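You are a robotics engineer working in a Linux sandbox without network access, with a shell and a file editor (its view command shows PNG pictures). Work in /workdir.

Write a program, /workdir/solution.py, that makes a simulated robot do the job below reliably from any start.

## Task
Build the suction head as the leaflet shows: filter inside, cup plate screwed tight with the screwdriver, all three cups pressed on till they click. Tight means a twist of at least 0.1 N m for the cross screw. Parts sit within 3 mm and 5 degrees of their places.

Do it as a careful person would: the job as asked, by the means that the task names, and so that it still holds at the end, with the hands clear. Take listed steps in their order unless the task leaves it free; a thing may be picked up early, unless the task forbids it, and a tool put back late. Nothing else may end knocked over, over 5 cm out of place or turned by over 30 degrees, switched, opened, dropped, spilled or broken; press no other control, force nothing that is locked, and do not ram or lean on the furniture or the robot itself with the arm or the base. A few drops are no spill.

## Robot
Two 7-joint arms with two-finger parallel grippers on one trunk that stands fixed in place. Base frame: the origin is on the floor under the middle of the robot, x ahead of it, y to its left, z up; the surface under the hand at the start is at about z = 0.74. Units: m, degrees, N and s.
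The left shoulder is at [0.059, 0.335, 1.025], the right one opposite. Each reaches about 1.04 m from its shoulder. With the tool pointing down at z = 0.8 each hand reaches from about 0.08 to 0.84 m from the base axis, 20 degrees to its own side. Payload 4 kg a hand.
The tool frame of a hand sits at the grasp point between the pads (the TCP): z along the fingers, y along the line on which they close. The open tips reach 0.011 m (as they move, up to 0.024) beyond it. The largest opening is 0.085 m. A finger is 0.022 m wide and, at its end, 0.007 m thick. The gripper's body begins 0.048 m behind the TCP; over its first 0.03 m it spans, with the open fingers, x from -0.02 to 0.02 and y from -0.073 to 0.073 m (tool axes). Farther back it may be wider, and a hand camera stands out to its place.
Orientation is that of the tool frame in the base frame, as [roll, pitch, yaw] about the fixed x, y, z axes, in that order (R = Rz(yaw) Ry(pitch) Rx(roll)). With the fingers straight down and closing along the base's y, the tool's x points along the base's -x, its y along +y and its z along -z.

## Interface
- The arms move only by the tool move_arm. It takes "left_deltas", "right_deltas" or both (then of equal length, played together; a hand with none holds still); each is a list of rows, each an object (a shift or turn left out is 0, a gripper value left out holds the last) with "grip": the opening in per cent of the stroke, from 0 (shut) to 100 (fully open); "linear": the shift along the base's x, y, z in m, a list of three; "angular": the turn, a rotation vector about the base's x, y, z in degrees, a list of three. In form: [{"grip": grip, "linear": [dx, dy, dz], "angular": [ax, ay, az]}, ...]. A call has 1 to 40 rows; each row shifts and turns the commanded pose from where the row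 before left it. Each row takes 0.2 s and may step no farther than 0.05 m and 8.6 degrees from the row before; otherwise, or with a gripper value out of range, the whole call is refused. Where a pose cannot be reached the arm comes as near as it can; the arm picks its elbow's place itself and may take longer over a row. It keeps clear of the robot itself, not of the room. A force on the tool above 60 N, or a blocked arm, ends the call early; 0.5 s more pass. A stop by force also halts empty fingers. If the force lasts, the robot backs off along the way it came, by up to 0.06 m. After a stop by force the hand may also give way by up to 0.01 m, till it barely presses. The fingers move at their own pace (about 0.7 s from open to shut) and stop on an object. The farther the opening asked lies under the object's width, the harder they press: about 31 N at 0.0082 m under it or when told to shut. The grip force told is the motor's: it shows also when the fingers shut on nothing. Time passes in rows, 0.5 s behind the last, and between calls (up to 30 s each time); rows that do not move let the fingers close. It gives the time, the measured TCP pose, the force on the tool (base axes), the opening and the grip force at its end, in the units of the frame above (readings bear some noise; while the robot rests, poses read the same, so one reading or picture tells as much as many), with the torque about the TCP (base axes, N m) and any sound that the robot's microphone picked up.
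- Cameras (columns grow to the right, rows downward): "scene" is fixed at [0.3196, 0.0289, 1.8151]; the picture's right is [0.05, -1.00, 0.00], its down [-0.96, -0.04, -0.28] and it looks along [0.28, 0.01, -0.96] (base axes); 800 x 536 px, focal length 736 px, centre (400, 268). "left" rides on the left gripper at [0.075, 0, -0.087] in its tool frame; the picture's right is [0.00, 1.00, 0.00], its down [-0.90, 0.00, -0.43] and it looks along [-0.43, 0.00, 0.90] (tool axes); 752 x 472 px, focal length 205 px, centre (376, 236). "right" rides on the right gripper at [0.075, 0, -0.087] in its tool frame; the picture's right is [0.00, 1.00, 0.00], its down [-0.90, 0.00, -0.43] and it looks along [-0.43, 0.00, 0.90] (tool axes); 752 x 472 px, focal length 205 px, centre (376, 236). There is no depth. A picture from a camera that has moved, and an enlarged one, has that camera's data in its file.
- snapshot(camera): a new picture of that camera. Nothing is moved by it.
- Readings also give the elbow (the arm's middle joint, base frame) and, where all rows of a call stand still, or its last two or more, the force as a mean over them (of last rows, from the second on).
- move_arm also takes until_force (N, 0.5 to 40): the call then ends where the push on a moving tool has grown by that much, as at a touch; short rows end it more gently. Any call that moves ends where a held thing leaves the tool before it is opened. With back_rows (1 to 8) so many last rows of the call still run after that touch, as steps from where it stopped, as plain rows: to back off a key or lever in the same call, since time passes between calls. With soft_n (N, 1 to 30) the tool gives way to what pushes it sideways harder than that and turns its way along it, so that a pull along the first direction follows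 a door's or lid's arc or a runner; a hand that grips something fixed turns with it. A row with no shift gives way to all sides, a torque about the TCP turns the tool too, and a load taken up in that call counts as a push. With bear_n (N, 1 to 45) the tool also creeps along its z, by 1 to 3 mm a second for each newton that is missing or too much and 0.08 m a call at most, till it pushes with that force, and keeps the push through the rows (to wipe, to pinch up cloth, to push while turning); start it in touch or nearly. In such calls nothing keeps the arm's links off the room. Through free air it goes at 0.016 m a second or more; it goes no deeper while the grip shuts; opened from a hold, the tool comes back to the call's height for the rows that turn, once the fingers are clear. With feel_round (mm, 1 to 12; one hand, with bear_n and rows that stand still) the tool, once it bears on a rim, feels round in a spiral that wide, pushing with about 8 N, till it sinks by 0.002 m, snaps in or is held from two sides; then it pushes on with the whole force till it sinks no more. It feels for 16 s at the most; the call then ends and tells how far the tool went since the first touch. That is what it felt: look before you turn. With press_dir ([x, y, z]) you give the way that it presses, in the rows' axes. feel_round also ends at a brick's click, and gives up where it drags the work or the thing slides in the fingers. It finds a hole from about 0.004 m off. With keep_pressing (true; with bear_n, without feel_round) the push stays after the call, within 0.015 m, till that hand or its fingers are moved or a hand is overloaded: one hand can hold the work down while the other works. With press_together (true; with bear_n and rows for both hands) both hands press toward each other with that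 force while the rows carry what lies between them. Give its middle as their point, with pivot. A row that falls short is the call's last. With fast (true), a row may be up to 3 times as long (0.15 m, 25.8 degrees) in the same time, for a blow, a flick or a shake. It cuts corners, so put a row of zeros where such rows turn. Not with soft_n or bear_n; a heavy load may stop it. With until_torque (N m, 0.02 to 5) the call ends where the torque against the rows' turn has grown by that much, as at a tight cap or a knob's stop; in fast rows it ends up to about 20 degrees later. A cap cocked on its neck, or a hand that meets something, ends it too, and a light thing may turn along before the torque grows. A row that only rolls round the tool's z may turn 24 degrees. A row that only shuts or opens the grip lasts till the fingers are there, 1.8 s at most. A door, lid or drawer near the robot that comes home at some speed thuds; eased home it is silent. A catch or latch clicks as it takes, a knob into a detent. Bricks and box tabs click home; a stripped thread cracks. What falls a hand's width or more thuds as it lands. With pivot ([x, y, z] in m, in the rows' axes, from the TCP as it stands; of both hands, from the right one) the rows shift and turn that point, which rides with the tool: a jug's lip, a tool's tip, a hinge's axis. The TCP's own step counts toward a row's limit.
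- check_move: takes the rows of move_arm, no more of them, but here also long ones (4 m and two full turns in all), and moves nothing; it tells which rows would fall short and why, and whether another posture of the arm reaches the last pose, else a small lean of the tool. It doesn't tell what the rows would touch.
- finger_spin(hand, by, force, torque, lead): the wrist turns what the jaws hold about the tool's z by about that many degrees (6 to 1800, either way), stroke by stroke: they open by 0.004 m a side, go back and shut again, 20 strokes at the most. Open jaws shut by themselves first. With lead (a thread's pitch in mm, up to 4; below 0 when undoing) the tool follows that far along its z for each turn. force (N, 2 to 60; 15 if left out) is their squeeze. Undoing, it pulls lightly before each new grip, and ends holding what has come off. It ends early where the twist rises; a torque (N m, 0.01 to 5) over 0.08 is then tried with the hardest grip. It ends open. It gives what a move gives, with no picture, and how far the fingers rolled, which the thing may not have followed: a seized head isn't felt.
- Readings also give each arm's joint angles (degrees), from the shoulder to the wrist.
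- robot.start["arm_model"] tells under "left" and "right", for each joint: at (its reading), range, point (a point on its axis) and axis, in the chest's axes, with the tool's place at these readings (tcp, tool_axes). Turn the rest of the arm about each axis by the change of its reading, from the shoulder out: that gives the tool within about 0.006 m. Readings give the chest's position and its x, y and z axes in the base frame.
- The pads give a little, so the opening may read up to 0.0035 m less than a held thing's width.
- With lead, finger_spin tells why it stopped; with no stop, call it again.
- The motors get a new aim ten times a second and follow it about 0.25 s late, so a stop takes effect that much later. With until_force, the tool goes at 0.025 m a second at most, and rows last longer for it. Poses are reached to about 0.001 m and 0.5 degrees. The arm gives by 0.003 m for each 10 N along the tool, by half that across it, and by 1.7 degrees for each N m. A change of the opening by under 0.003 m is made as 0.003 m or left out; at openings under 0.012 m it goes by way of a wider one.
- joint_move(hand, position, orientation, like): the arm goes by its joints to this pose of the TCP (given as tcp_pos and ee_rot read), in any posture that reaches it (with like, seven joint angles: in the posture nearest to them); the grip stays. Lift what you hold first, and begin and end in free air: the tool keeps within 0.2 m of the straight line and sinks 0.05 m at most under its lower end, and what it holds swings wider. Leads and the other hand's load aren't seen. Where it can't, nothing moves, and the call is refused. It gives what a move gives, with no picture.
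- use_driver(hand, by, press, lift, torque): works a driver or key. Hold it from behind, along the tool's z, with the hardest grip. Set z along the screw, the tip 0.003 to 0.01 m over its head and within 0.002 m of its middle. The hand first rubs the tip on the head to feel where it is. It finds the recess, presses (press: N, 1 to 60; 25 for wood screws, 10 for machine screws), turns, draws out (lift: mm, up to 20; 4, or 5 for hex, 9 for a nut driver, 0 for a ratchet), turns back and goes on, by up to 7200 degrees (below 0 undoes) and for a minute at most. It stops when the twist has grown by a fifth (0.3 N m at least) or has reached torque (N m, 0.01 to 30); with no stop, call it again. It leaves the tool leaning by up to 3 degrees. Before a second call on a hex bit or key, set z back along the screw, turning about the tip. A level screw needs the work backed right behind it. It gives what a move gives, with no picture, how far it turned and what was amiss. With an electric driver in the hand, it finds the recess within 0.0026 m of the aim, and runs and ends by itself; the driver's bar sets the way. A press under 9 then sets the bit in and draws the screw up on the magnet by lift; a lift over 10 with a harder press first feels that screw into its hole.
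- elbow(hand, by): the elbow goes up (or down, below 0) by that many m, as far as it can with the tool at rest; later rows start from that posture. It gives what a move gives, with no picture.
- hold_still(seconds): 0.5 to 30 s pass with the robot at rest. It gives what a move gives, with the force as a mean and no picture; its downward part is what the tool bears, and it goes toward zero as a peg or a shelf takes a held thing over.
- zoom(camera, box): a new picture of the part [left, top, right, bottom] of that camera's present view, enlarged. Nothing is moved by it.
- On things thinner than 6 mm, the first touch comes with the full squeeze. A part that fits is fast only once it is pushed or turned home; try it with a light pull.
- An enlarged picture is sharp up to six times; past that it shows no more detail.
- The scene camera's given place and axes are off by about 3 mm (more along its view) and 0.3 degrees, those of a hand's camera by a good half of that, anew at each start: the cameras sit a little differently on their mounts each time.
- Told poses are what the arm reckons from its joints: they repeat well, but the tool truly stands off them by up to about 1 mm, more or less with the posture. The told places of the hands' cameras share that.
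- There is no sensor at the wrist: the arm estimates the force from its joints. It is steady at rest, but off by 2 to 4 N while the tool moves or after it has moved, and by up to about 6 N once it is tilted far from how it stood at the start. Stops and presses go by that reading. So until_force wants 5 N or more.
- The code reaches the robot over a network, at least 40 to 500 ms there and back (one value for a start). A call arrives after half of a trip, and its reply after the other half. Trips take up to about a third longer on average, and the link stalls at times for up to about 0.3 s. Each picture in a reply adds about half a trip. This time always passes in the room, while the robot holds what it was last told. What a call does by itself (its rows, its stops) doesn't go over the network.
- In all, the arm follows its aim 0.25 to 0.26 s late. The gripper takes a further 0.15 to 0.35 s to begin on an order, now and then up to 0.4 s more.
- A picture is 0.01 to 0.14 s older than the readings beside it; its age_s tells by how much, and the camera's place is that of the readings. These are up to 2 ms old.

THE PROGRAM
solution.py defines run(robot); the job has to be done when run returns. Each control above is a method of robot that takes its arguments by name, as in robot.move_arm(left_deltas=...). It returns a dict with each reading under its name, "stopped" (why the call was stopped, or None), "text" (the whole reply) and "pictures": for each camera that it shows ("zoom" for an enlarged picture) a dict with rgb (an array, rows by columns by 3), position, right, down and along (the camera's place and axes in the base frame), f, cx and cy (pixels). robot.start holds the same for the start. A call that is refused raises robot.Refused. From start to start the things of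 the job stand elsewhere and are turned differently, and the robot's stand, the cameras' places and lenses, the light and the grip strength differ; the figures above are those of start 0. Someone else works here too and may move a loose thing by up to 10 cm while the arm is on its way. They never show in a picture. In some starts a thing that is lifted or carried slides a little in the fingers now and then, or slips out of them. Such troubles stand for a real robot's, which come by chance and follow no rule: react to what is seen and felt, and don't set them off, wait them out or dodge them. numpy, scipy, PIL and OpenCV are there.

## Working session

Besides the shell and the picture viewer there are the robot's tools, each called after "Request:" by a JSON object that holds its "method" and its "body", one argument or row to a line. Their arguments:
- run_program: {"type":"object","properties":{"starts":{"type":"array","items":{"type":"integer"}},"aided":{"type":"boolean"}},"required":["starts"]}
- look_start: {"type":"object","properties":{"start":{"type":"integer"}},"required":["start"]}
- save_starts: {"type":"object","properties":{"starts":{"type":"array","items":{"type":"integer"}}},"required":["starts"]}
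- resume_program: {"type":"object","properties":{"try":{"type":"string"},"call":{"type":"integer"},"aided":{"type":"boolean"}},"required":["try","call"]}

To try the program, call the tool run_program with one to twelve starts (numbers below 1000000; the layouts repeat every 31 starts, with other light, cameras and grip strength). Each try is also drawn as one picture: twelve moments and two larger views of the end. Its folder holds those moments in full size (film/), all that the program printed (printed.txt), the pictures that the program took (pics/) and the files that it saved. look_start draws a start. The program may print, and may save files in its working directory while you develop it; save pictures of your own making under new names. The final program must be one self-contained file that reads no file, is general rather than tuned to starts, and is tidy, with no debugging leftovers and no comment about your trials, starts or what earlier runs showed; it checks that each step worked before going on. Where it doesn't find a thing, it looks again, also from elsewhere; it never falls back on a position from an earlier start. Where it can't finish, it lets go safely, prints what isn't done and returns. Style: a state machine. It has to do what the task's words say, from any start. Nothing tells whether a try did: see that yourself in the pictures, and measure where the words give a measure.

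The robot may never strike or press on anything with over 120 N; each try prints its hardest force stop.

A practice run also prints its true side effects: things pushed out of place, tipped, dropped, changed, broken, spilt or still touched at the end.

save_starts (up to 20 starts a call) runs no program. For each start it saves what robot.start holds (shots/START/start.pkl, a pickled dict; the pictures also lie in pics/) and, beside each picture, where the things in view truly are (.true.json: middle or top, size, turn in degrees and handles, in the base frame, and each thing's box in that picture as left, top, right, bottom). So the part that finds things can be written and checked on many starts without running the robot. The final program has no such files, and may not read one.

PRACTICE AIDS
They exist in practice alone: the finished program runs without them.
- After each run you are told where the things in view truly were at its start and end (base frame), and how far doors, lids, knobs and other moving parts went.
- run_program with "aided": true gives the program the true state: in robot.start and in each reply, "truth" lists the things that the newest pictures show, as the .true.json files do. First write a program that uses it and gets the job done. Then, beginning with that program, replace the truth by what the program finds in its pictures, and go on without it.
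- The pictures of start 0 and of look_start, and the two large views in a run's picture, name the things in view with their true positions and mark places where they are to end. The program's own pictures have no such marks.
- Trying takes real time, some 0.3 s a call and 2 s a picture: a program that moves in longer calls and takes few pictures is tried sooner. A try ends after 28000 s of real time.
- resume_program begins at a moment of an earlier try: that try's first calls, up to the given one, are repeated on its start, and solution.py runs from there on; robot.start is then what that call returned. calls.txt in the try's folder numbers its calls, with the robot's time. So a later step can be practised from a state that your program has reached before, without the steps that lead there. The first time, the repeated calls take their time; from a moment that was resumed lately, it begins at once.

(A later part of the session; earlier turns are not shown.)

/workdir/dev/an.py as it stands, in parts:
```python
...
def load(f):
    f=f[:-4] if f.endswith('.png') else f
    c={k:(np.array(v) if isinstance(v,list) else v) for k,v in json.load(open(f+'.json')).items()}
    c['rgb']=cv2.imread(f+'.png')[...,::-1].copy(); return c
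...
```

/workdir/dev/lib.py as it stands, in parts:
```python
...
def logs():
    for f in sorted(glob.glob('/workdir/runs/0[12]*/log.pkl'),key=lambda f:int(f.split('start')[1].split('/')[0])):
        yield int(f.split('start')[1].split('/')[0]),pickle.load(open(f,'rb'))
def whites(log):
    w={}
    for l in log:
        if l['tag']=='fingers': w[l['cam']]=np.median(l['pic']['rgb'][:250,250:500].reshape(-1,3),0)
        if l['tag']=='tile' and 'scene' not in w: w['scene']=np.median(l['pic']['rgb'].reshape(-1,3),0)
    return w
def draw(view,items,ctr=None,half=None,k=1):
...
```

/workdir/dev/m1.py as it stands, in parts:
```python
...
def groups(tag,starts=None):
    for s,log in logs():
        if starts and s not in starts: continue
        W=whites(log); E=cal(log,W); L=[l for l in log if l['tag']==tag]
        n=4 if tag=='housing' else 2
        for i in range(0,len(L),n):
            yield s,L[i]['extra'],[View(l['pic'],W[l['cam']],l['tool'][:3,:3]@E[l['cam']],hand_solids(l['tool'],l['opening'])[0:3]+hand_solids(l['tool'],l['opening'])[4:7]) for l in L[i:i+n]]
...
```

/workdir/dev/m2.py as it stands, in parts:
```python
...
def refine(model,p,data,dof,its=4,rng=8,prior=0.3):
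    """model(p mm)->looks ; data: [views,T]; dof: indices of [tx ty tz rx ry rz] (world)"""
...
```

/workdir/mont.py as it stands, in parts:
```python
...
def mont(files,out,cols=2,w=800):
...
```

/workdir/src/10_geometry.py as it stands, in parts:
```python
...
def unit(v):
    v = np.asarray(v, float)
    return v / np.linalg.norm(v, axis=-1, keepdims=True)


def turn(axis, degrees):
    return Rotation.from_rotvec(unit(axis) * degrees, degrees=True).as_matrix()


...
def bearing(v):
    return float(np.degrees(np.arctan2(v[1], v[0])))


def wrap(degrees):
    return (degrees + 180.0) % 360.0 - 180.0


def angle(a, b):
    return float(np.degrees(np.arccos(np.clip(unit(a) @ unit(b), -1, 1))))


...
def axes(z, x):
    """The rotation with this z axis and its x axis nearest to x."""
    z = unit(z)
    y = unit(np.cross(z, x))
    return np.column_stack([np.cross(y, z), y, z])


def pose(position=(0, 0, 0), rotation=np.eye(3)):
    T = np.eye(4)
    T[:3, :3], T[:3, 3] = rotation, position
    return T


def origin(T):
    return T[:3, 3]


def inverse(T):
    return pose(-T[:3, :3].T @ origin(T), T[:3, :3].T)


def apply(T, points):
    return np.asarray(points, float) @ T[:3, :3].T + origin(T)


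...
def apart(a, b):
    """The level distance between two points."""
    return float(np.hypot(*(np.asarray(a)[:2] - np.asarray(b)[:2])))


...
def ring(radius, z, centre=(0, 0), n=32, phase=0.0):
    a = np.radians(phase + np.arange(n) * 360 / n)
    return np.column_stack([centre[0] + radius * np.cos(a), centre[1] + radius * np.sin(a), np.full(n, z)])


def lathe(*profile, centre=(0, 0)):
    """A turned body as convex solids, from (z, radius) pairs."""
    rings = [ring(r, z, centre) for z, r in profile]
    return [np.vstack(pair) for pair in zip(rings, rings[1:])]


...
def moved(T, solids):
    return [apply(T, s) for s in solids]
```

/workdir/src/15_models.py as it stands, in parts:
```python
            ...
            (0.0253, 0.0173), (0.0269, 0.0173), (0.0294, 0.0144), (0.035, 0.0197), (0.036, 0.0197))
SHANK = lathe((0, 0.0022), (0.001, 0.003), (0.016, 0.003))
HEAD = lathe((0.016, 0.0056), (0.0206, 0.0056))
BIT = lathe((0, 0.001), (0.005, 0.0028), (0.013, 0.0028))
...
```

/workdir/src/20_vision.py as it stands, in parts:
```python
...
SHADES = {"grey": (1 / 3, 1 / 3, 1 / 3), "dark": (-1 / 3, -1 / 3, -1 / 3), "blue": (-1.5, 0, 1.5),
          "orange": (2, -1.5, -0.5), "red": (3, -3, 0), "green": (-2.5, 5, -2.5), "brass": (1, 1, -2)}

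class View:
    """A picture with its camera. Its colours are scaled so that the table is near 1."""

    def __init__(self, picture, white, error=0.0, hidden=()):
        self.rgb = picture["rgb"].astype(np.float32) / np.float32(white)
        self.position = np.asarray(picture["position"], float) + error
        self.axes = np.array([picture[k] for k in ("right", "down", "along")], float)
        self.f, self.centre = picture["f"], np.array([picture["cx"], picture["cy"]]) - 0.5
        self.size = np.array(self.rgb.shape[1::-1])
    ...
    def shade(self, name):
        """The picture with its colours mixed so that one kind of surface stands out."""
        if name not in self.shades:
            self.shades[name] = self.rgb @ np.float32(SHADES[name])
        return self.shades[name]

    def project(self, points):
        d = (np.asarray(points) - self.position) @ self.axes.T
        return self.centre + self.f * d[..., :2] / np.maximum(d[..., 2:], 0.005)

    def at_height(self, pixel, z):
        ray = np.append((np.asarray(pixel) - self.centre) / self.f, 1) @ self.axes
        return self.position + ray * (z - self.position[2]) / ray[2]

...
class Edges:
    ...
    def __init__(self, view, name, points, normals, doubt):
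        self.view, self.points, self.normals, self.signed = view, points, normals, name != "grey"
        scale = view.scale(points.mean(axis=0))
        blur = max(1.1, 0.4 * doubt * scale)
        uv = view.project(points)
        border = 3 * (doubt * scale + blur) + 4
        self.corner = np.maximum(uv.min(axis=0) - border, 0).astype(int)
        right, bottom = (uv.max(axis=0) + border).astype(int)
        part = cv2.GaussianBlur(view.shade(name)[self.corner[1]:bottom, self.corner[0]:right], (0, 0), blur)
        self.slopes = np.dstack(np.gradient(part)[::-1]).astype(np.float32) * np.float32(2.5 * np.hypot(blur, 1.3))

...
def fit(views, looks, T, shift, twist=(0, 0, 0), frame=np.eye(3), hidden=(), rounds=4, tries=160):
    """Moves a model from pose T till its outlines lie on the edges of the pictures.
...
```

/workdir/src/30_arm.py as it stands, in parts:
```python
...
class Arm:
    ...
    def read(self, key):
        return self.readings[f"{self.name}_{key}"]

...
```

View /workdir/v/a.png

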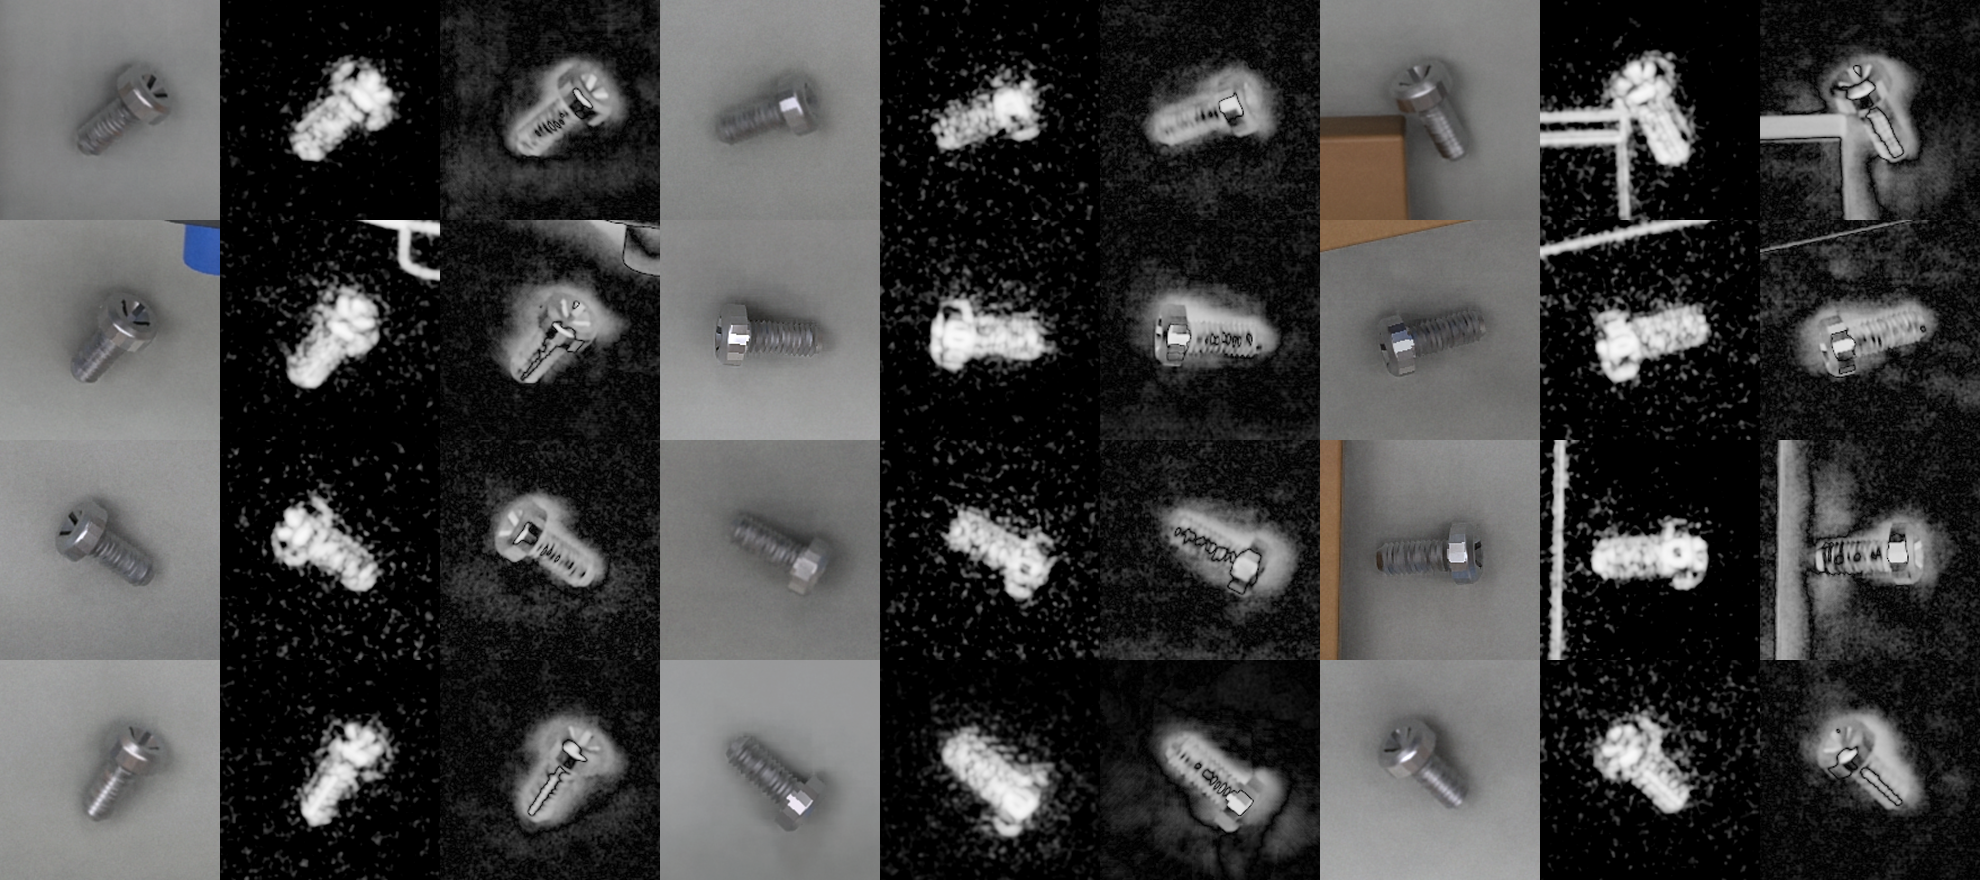

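```bash
cd /workdir/src; python - <<'E'
s=open('20_vision.py').read()
s=s.replace('''            self.shades[name] = self.rgb @ np.float32(SHADES[name])
        return self.shades[name]
''','''            self.shades[name] = self.roughness() if name == "rough" else self.rgb @ np.float32(SHADES[name])
        return self.shades[name]

    def tint(self, name):
        """Like shade, but the same in light and shadow."""
        return smooth(self.shade(name), 0.8) / (smooth(self.rgb.max(axis=2), 0.8) + 0.06)

    def roughness(self):
        """Fine detail on colourless surfaces: a screw has it, the table and shadows have not."""
        grey = self.shade("grey")
        detail = smooth(np.abs(smooth(grey, 0.8) - smooth(grey, 2.2)), 1.4) / (smooth(grey, 15) + 0.05)
        detail = np.maximum(detail - 1.2 * np.median(detail), 0)
        coloured = (np.abs(self.tint("blue")) > 0.5) | (self.tint("green") > 0.6)
        return detail / (detail + 0.008) * (smooth(coloured, 3.5) < 0.06)
''')
s=s.replace('''class View:''','''def smooth(image, sigma):
    return cv2.GaussianBlur(image.astype(np.float32), (0, 0), sigma)


class View:''')
s=s.replace("blur = max(1.1, 0.4 * doubt * scale)","blur = max(1.1, 0.4 * doubt * scale, 0.0007 * scale if name == \"rough\" else 0)")
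s=s.replace("part = cv2.GaussianBlur(view.shade(name)[self.corner[1]:bottom, self.corner[0]:right], (0, 0), blur)","part = smooth(view.shade(name)[self.corner[1]:bottom, self.corner[0]:right], blur)")
open('20_vision.py','w').write(s)
s=open('15_models.py').read()
s=s.replace("SHANK = lathe((0, 0.0022), (0.001, 0.003), (0.016, 0.003))\nHEAD = lathe((0.016, 0.0056), (0.0206, 0.0056))","SHANK = lathe((0, 0.0022), (0.001, 0.003), (0.014, 0.003))\nHEAD = lathe((0.014, 0.0055), (0.017, 0.0055), (0.0183, 0.004))")
open('15_models.py','w').write(s)
E
cd ../dev; cat > m3.py <<'E'
from m2 import *
def lying(p,a,slope=12,s=0.009,h=0.0043): return pose([p[0],p[1],TABLE+h],axes(turn(Z,a)@turn(Y,-slope)@X,Z))@pose(-s*Z)
ims=[];data=[];M=[('rough',SHANK+HEAD)]
for s,t,vs in groups('cross screw'):
    t0=time.time()
    c=np.array(t['centre'])+np.random.default_rng(s).normal(0,0.002,3)
    R=sorted([fit(vs,M,lying(c,a),(0.003,0.003,0),(0,0,15),rounds=3,tries=80) for a in range(0,360,45)],key=lambda r:-r[1])
    T,q=fit(vs,M,R[0][0],(0.001,0.001,0),(0,0,5))
    other=max([r[1] for r in R if angle(r[0][:3,2],T[:3,2])>60])
    one=[fit([v],M,T,(0.002,0.002,0),(0,0,10))[0] for v in vs]
    print(s,(apply(T,[0,0,.009])-t['centre'])[:2]*1000,'%.0f'%wrap(bearing(T[:3,2])-t['yaw']),'q %.2f %.2f other %.2f'%(q,R[0][1],other),'%.1fs'%(time.time()-t0),[('%.1f %.0f'%(1000*apart(apply(T,[0,0,.014]),apply(o,[0,0,.014])),angle(T[:3,2],o[:3,2]))) for o in one])
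    data.append([vs,T]); ims+=[draw(v,[moved(T,SHANK+HEAD)],np.array(t['centre']),0.015,160) for v in vs]
mont(ims,'/workdir/v/a.png',12,160)
E
time python m3.py
```

```text
0 [-0.8675  0.9431] 134 q 0.45 0.44 other 0.35 0.7s ['1.5 0', '1.0 3']
0 [0.0498 0.2328] 130 q 0.47 0.47 other 0.36 0.6s ['2.0 2', '0.2 1']
2 [ 1.6418 -0.808 ] -129 q 0.41 0.41 other 0.34 0.7s ['0.9 2', '3.1 3']
2 [ 1.2697 -0.7096] 125 q 0.38 0.38 other 0.35 0.7s ['0.6 3', '3.4 4']
3 [-0.2037  0.4819] 120 q 0.49 0.49 other 0.35 0.7s ['0.9 0', '0.6 3']
3 [ 0.6997 -0.7369] 126 q 0.44 0.44 other 0.37 0.7s ['1.5 0', '0.5 2']
4 [2.3139 0.8495] -130 q 0.48 0.48 other 0.36 0.7s ['1.1 4', '0.6 2']
4 [ 0.9917 -0.3972] 129 q 0.40 0.40 other 0.37 0.7s ['3.0 5', '1.7 2']
6 [0.4624 0.3151] 127 q 0.47 0.47 other 0.35 0.6s ['0.5 3', '0.5 2']
6 [0.941  0.1647] -134 q 0.46 0.46 other 0.33 0.6s ['2.6 8', '0.6 1']
7 [ 1.0005 -0.594 ] 125 q 0.47 0.47 other 0.34 0.6s ['0.8 1', '0.8 2']
7 [ 0.9858 -0.9149] -124 q 0.44 0.44 other 0.37 0.6s ['3.0 10', '0.8 5']
9 [-0.1945  0.7404] -133 q 0.46 0.46 other 0.36 0.6s ['1.3 6', '0.1 1']
9 [ 0.2799 -0.6829] 127 q 0.46 0.46 other 0.37 0.6s ['0.9 1', '1.4 1']
11 [-0.5584  1.3301] 127 q 0.47 0.47 other 0.33 0.6s ['0.4 1', '0.2 0']
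11 [ 0.2352 -1.2255] 180 q 0.46 0.46 other 0.39 0.7s ['0.3 2', '0.1 1']
12 [ 1.235  -0.3112] 122 q 0.49 0.49 other 0.36 0.6s ['0.5 2', '0.3 0']
12 [ 0.5921 -0.6177] 129 q 0.44 0.43 other 0.38 0.6s ['0.1 4', '1.9 3']
15 [-0.219  0.898] -123 q 0.46 0.46 other 0.35 0.7s ['2.8 10', '0.9 0']
15 [-1.0209  0.3744] -122 q 0.47 0.47 other 0.37 0.7s ['0.6 1', '0.9 6']
16 [0.0546 0.8   ] -122 q 0.42 0.42 other 0.39 0.7s ['0.2 4', '0.9 6']
16 [2.7861 1.3642] -125 q 0.36 0.36 other 0.31 0.7s ['1.6 2', '4.4 1']
20 [ 0.151 -0.673] 130 q 0.49 0.49 other 0.37 0.7s ['2.1 10', '0.3 1']
20 [-0.4465 -0.1074] -128 q 0.46 0.46 other 0.35 0.7s ['0.4 3', '1.7 2']
real	0m18.334s
user	0m18.150s
sys	0m0.360s
```

View /workdir/v/a.png

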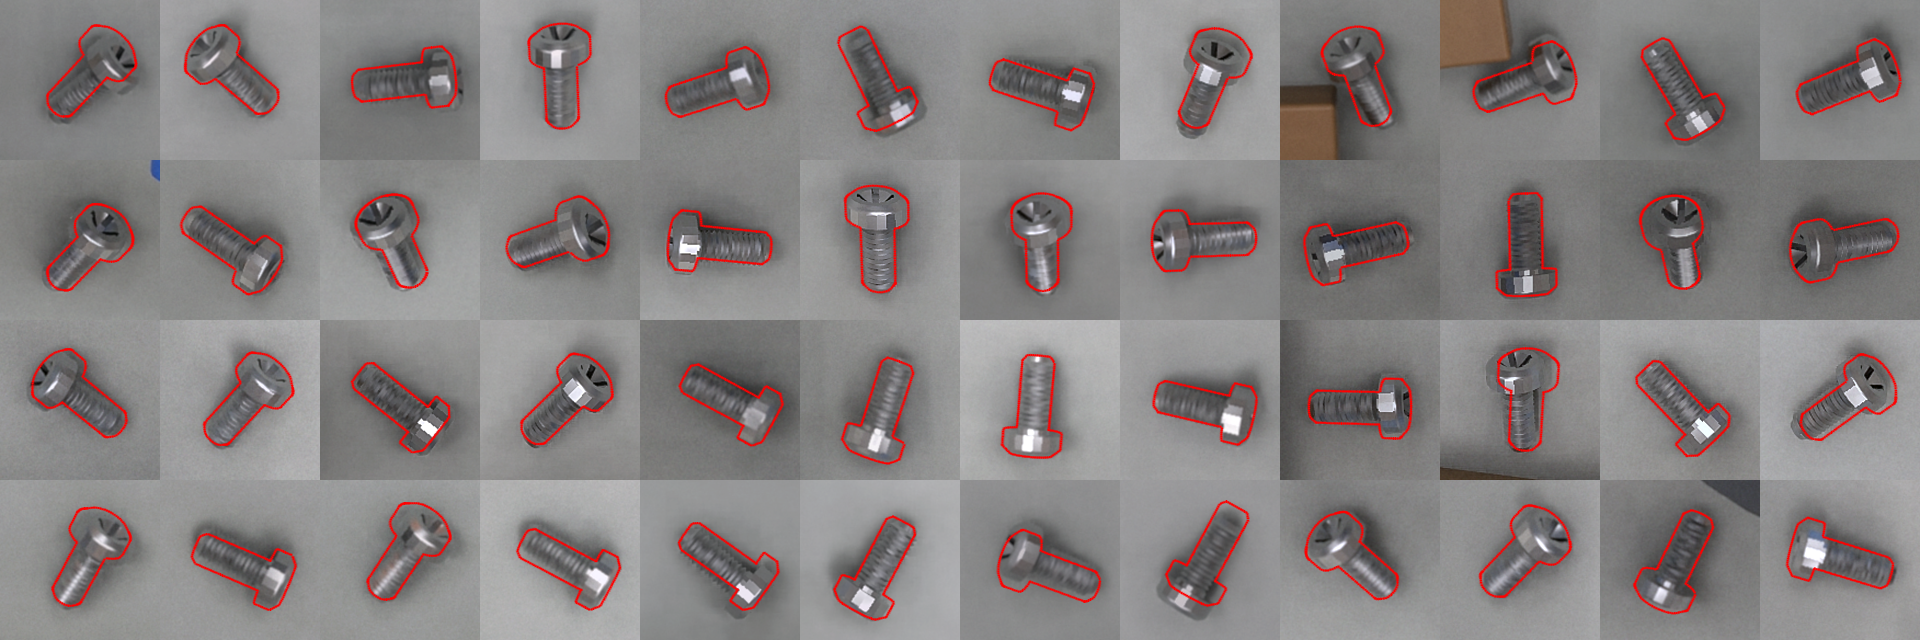

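```bash
cd /workdir/dev; python - <<'E'
from m2 import *
for s,log in logs():
    if s not in (2,16,11,7): continue
    for l in log:
        if l['tag'] in('cross screw','housing'):
            p=l['pic']; T=l['tool']
            print(s,l['tag'][:7],l['cam'],(inverse(T)@np.r_[p['position'],1])[:3]*1000-CAMERA_PLACE*1000,'%.2f'%angle(p['right'],T[:3,1]),'age',p['age_s'],'dist %.3f'%np.linalg.norm(np.array(l['extra']['centre'] if l['tag']!='housing' else l['extra'])-p['position']))
E
```

```text
2 housing left [ 0.5033  0.4793 -0.0379] 0.09 age 0.127 dist 0.175
2 housing left [-0.0477  0.2829 -0.269 ] 0.04 age 0.124 dist 0.175
2 housing left [-0.3003  0.3831 -0.4995] 0.06 age 0.129 dist 0.174
2 housing left [-0.0045  0.     -0.3623] 0.07 age 0.12 dist 0.174
2 cross s left [ 0.2541 -0.5194 -0.3402] 0.09 age 0.119 dist 0.253
2 cross s left [ 0.0542  0.3505 -0.1306] 0.07 age 0.133 dist 0.253
2 cross s right [ 1.204   0.5057 -0.0331] 0.04 age 0.115 dist 0.253
2 cross s right [ 0.3059 -0.3236 -0.1996] 0.12 age 0.125 dist 0.253
7 housing left [-0.1543  0.6151 -0.8298] 0.04 age 0.03 dist 0.174
7 housing left [0.0518 0.2825 0.0312] 0.08 age 0.021 dist 0.174
7 housing left [-0.106   0.9712  0.0982] 0.19 age 0.035 dist 0.174
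7 housing left [-0.505  -0.0613 -0.6606] 0.19 age 0.043 dist 0.173
7 cross s right [ 0.6439 -0.1838 -0.6998] 0.19 age 0.02 dist 0.267
7 cross s right [ 0.218  -0.6667  0.0356] 0.15 age 0.043 dist 0.252
7 cross s right [ 0.4975 -1.2066 -0.335 ] 0.59 age 0.049 dist 0.291
7 cross s right [ 0.0335 -1.1311  0.8   ] 0.18 age 0.026 dist 0.259
11 housing left [ 0.2521 -0.052  -0.0688] 0.08 age 0.044 dist 0.174
11 housing left [ 0.5997  0.0785 -0.9003] 0.02 age 0.03 dist 0.175
11 housing left [ 0.3    -0.004  -0.1005] 0.04 age 0.037 dist 0.174
11 housing left [ 0.0985  0.4101 -0.1008] 0.06 age 0.037 dist 0.174
11 cross s left [-0.1404 -0.4128 -0.0627] 0.16 age 0.027 dist 0.276
11 cross s left [ 0.4499 -0.2541 -1.2014] 0.17 age 0.042 dist 0.254
11 cross s right [-0.3105 -0.9648 -0.0398] 0.15 age 0.038 dist 0.253
11 cross s right [ 0.0064 -0.1627 -0.1691] 0.10 age 0.024 dist 0.254
16 housing left [-0.1484  0.5825 -0.1686] 0.12 age 0.035 dist 0.173
16 housing left [-0.1     0.2478 -0.2006] 0.04 age 0.042 dist 0.175
16 housing left [ 0.6413  0.2    -0.7973] 0.10 age 0.048 dist 0.175
16 housing left [ 0.0589 -0.3877 -0.009 ] 0.13 age 0.022 dist 0.173
16 cross s left [ 0.049  -0.369  -0.6625] 0.10 age 0.034 dist 0.252
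16 cross s left [ 0.4135 -0.062   0.2312] 0.07 age 0.027 dist 0.253
16 cross s right [ 1.1883  0.2596 -0.0346] 0.10 age 0.021 dist 0.254
16 cross s right [-0.3616 -1.2154 -0.0104] 0.08 age 0.024 dist 0.255
```

```bash
cd /workdir/dev; cat > m5.py <<'E'
from m2 import *
data=[];ims=[]
for s,H,vs in groups('housing',(2,4,6,7,9,15,16)):
    H0=np.array([round(H[0]/0.05)*0.05,round((H[1]+0.01)/0.05)*0.05-0.01,0.815])
    data.append([vs,pose(H0)])
def hm(p): return [('red',[ring(p[0],p[1])]),('dark',[ring(p[2],p[3],(0,y)) for y in(-p[4],p[4])]),('grey',[ring(p[5],p[6])])]
p=refine(hm,[23.5,0.5,2.8,0,35,47.5,0],data,[0,1,5],rng=6,prior=0.1)
for vs,T in data: print(origin(T),'%.2f'%bearing(T[:3,0]))
vs,T=data[0]; ims=[draw(v,[moved(T,m[1]) for m in hm(p/1000)],origin(T),0.055,600) for v in vs[:2]]
# rack and leaflet, rectified
def rectify(v,O,U,V,nu,nv):
    a,b=np.meshgrid(np.arange(nu),np.arange(nv)); P=O+a[...,None]*U+b[...,None]*V
    uv=v.project(P).astype(np.float32); im=np.clip(cv2.remap(v.rgb,uv[...,0],uv[...,1],cv2.INTER_CUBIC)*150,0,255).astype(np.uint8)[...,::-1].copy()
    return im
import pickle
for s,log in logs():
    if s!=0: continue
    W=whites(log); v=View([l for l in log if l['tag']=='tile'][3]['pic'],W['scene'])
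    v.position+=np.array([0.0055,0.0045,0])
    im=rectify(v,np.array([0.75,0.05,0.752]),-Y*0.0005,-X*0.0005,600,600)
    for k in range(0,600,20): im[k,::5]=(0,255,255) if k%100 else (0,0,255); im[::5,k]=(0,255,255) if k%100 else (0,0,255)
    ims.append(im)
mont(ims,'/workdir/v/a.png',3,600)
for s in (12,16):
    for t in json.load(open(f'/workdir/shots/{s}/pics/000_scene.true.json'))['things']+json.load(open(f'/workdir/shots/{s}/pics/000_left.true.json'))['things']+json.load(open(f'/workdir/shots/{s}/pics/000_right.true.json'))['things']:
        if t['name']=='leaflet': print(t)
ims=[]
for s,c,yaw in ((2,(0.889,0.04),-90),(9,(0.875,0.134),-85),(16,(0.861,0.217),-93),(4,(0.919,0.051),-93)):
    log=dict(logs())[s]; W=whites(log); v=View(log[2]['pic'],W['scene']); T=pose([*c,TABLE],turn(Z,yaw+90))
    a=60; up=np.array([np.cos(np.radians(a)),0,np.sin(np.radians(a))]); L=0.306
    im=rectify(v,apply(T,np.array([-0.115,0.25,0])+up*0.35),-T[:3,1]*0.0007,-T[:3,:3]@up*0.0007,715,550)
    for k in range(0,50): 
        j=int(k*0.02/0.0007)
        if j<715: im[::6,j]=(0,255,255) if k%5 else (0,0,255)
        if j<500: im[500-j,::6]=(0,255,255) if k%5 else (0,0,255)
    ims.append(im)
mont(ims,'/workdir/v/b.png',2,715)
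E
time python m5.py
```

```text
[23.4   2.15  3.28  1.12 34.91 47.69  1.8 ] med px 1.109480527459823
[0.5994 0.0395 0.815 ] -0.13
[0.65   0.0897 0.815 ] 0.03
[0.6    0.1399 0.815 ] -0.02
[0.6499 0.09   0.815 ] -0.03
[0.5991 0.0403 0.815 ] -0.17
[0.6504 0.0396 0.815 ] -0.33
[0.5997 0.0904 0.815 ] -0.22
{'name': 'leaflet', 'centre': [0.896, 0.07, 0.873], 'size': [0.42, 0.193, 0.265], 'yaw': -89.0, 'tilt': 0, 'foot_top_z': [0.74, 1.005], 'box': [301, 0, 599, 189]}
{'name': 'leaflet', 'centre': [0.896, 0.07, 0.873], 'size': [0.42, 0.193, 0.265], 'yaw': -89.0, 'tilt': 0, 'foot_top_z': [0.74, 1.005], 'box': [207, 302, 453, 472]}
{'name': 'leaflet', 'centre': [0.896, 0.07, 0.873], 'size': [0.42, 0.193, 0.265], 'yaw': -89.0, 'tilt': 0, 'foot_top_z': [0.74, 1.005], 'box': [396, 312, 568, 462]}
{'name': 'leaflet', 'centre': [0.861, 0.217, 0.873], 'size': [0.42, 0.193, 0.265], 'yaw': -93.0, 'tilt': 0, 'foot_top_z': [0.74, 1.005], 'box': [231, 6, 494, 249]}
{'name': 'leaflet', 'centre': [0.861, 0.217, 0.873], 'size': [0.42, 0.193, 0.265], 'yaw': -93.0, 'tilt': 0, 'foot_top_z': [0.74, 1.005], 'box': [266, 299, 474, 413]}
{'name': 'leaflet', 'centre': [0.861, 0.217, 0.873], 'size': [0.42, 0.193, 0.265], 'yaw': -93.0, 'tilt': 0, 'foot_top_z': [0.74, 1.005], 'box': [583, 337, 752, 472]}
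real	0m5.223s
user	0m6.172s
sys	0m0.830s
```

View /workdir/v/a.png

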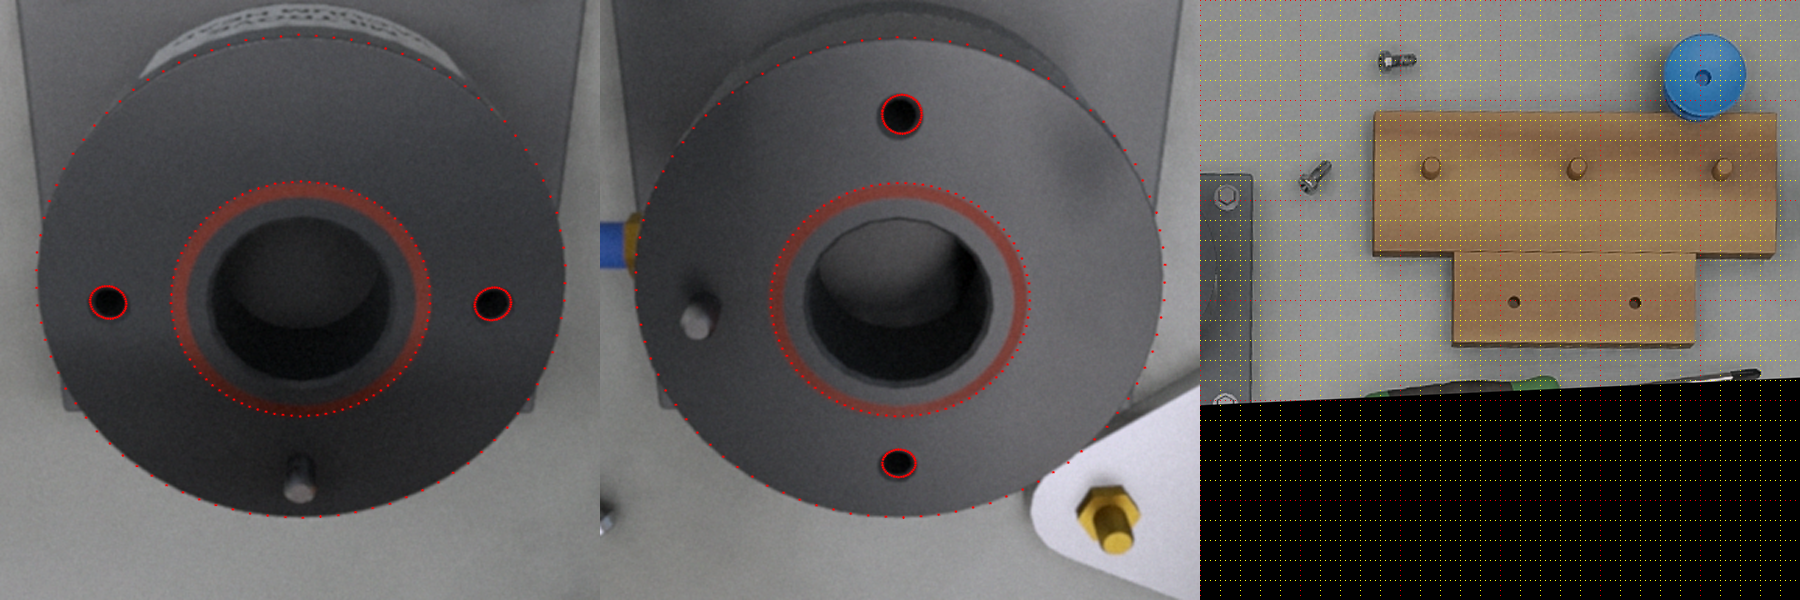

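View /workdir/v/b.png

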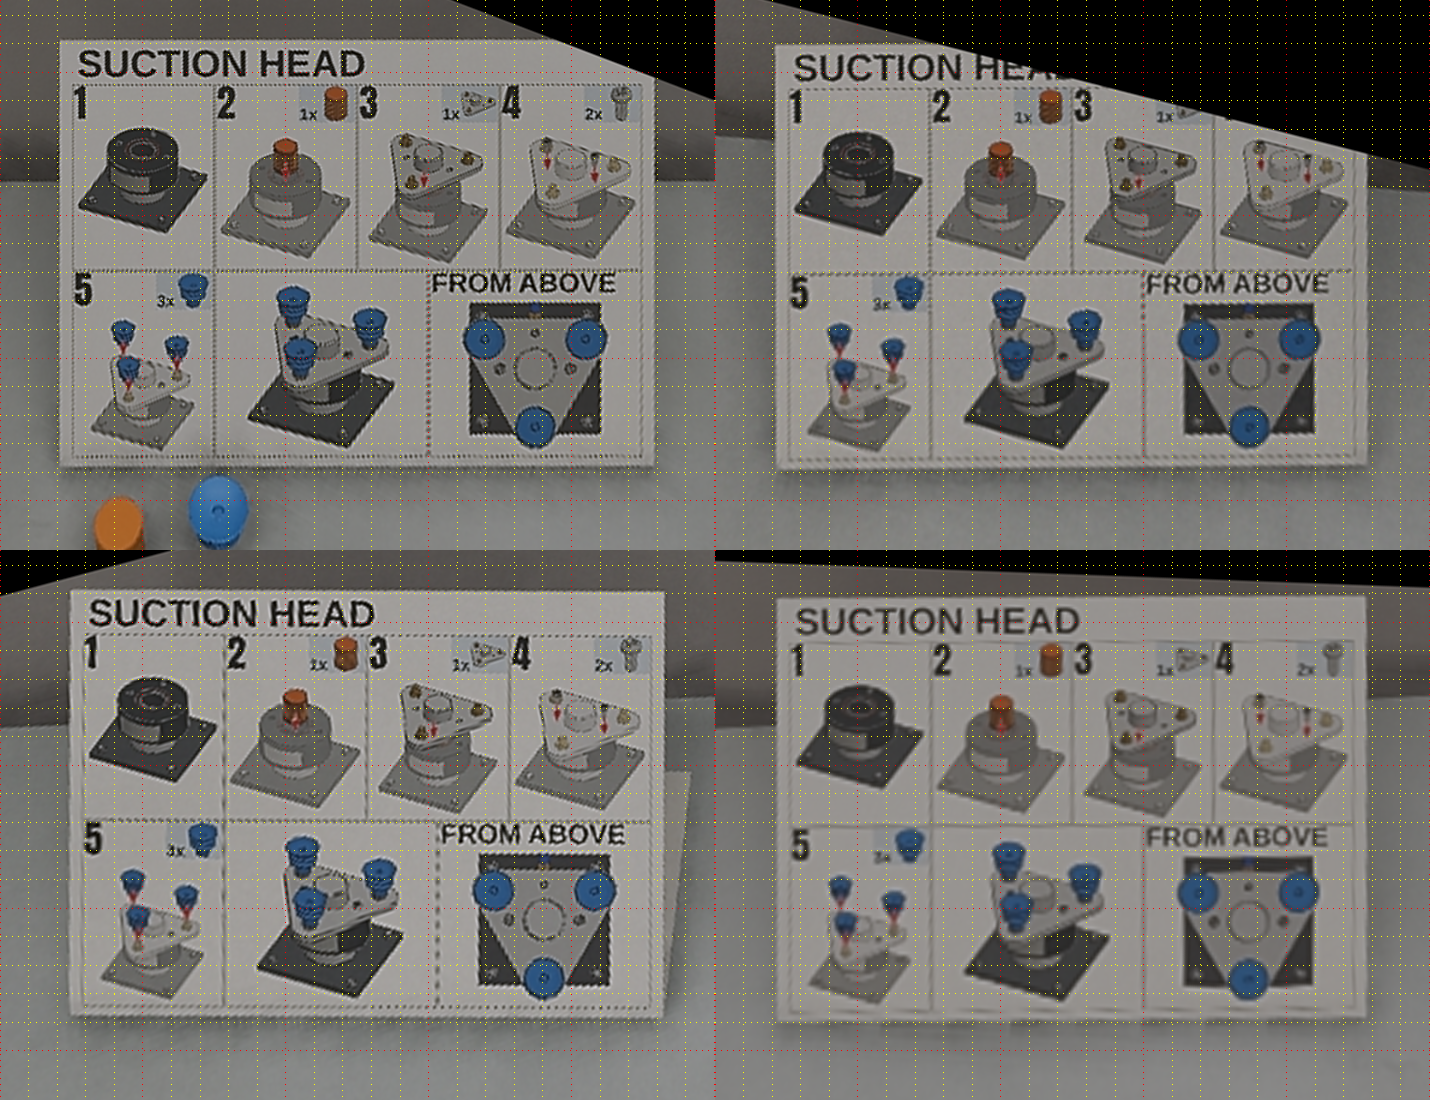

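```bash
cd /workdir/dev; python - <<'E'
from m2 import *
out=[]
for s,c,yaw in ((2,(0.889,0.04),-90),(9,(0.875,0.134),-85),(4,(0.919,0.051),-93),(12,(0.896,0.07),-89),(20,(0.931,0.152),-89)):
    log=dict(logs())[s]; W=whites(log); v=View(log[2]['pic'],W['scene']); T=pose([*c,TABLE],turn(Z,yaw+90))
    n,lab,st,cen=cv2.connectedComponentsWithStats((v.tint('blue')>0.55).astype(np.uint8))
    up=T[:3,:3]@unit([0.0965,0,0.265]); O=apply(T,[-0.0965,0,0]); N=np.cross(up,T[:3,1]); r=[]
    for k in range(1,n):
        if st[k,4]<15: continue
        d=v.at_height(cen[k],0.74)-v.position; P=v.position+d*((O-v.position)@N)/(d@N)
        a,b=(P-O)@T[:3,1],(P-O)@up
        if b>0: r.append((round(a,3),round(b,3)))
    print(s,np.array(sorted(r)).T)
    print('  tints', [(nm,np.round([np.median(v.tint(nm)[int(u[1])-1:int(u[1])+2,int(u[0])-1:int(u[0])+2]) for u in v.project(P)],2)) for nm in('orange','brass') for P in [np.array([t['centre'] for t in log[2]['truth'] if t['name']=='air filter']+[log[9]['extra']+[0.04,-0.27,-0.063]]+[apply(pose([*t['centre'][:2],0.755],turn(Z,t['yaw']+90)),q+[0.015,0,0]) for t in log[2]['truth'] if t['name']=='cup plate' for q in NIPPLES])]])
E
```

```text
2 [[-0.159 -0.126 -0.088 -0.008  0.04   0.045  0.115  0.126  0.161  0.164]
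 [ 0.107  0.036  0.107  0.118  0.094  0.135  0.147  0.102  0.085  0.114]]
  tints [('orange', array([0.95, 0.48, 0.33, 0.31, 0.54], dtype=float32)), ('brass', array([1.05, 0.62, 0.87, 0.84, 1.04], dtype=float32))]
9 [[-0.158 -0.125 -0.088 -0.009  0.039  0.044  0.113  0.126  0.16   0.163]
 [ 0.107  0.036  0.106  0.116  0.093  0.133  0.145  0.1    0.082  0.111]]
  tints [('orange', array([0.87, 0.53, 0.62, 0.6 , 0.6 ], dtype=float32)), ('brass', array([0.86, 0.62, 1.03, 1.02, 1.01], dtype=float32))]
4 [[-0.158 -0.123 -0.088 -0.009  0.039  0.044  0.112  0.125  0.159]
 [ 0.105  0.034  0.104  0.114  0.091  0.131  0.143  0.098  0.081]]
  tints [('orange', array([0.49, 0.44, 0.59, 0.62, 0.63], dtype=float32)), ('brass', array([0.62, 0.59, 1.01, 1.04, 0.98], dtype=float32))]
12 [[-0.165 -0.13  -0.094 -0.014  0.034  0.039  0.107  0.121  0.156  0.158]
 [ 0.106  0.036  0.105  0.115  0.092  0.132  0.143  0.098  0.082  0.11 ]]
  tints [('orange', array([0.97, 0.5 , 0.63, 0.68, 0.6 ], dtype=float32)), ('brass', array([1.05, 0.63, 1.07, 1.08, 0.96], dtype=float32))]
20 [[-0.165 -0.129 -0.095 -0.015  0.034  0.038  0.106  0.12   0.155  0.157]
 [ 0.098  0.029  0.099  0.11   0.087  0.128  0.139  0.095  0.079  0.107]]
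  tints [('orange', array([1.01, 0.52, 0.41, 0.37, 0.39], dtype=float32)), ('brass', array([1.06, 0.63, 0.62, 0.58, 0.64], dtype=float32))]
```

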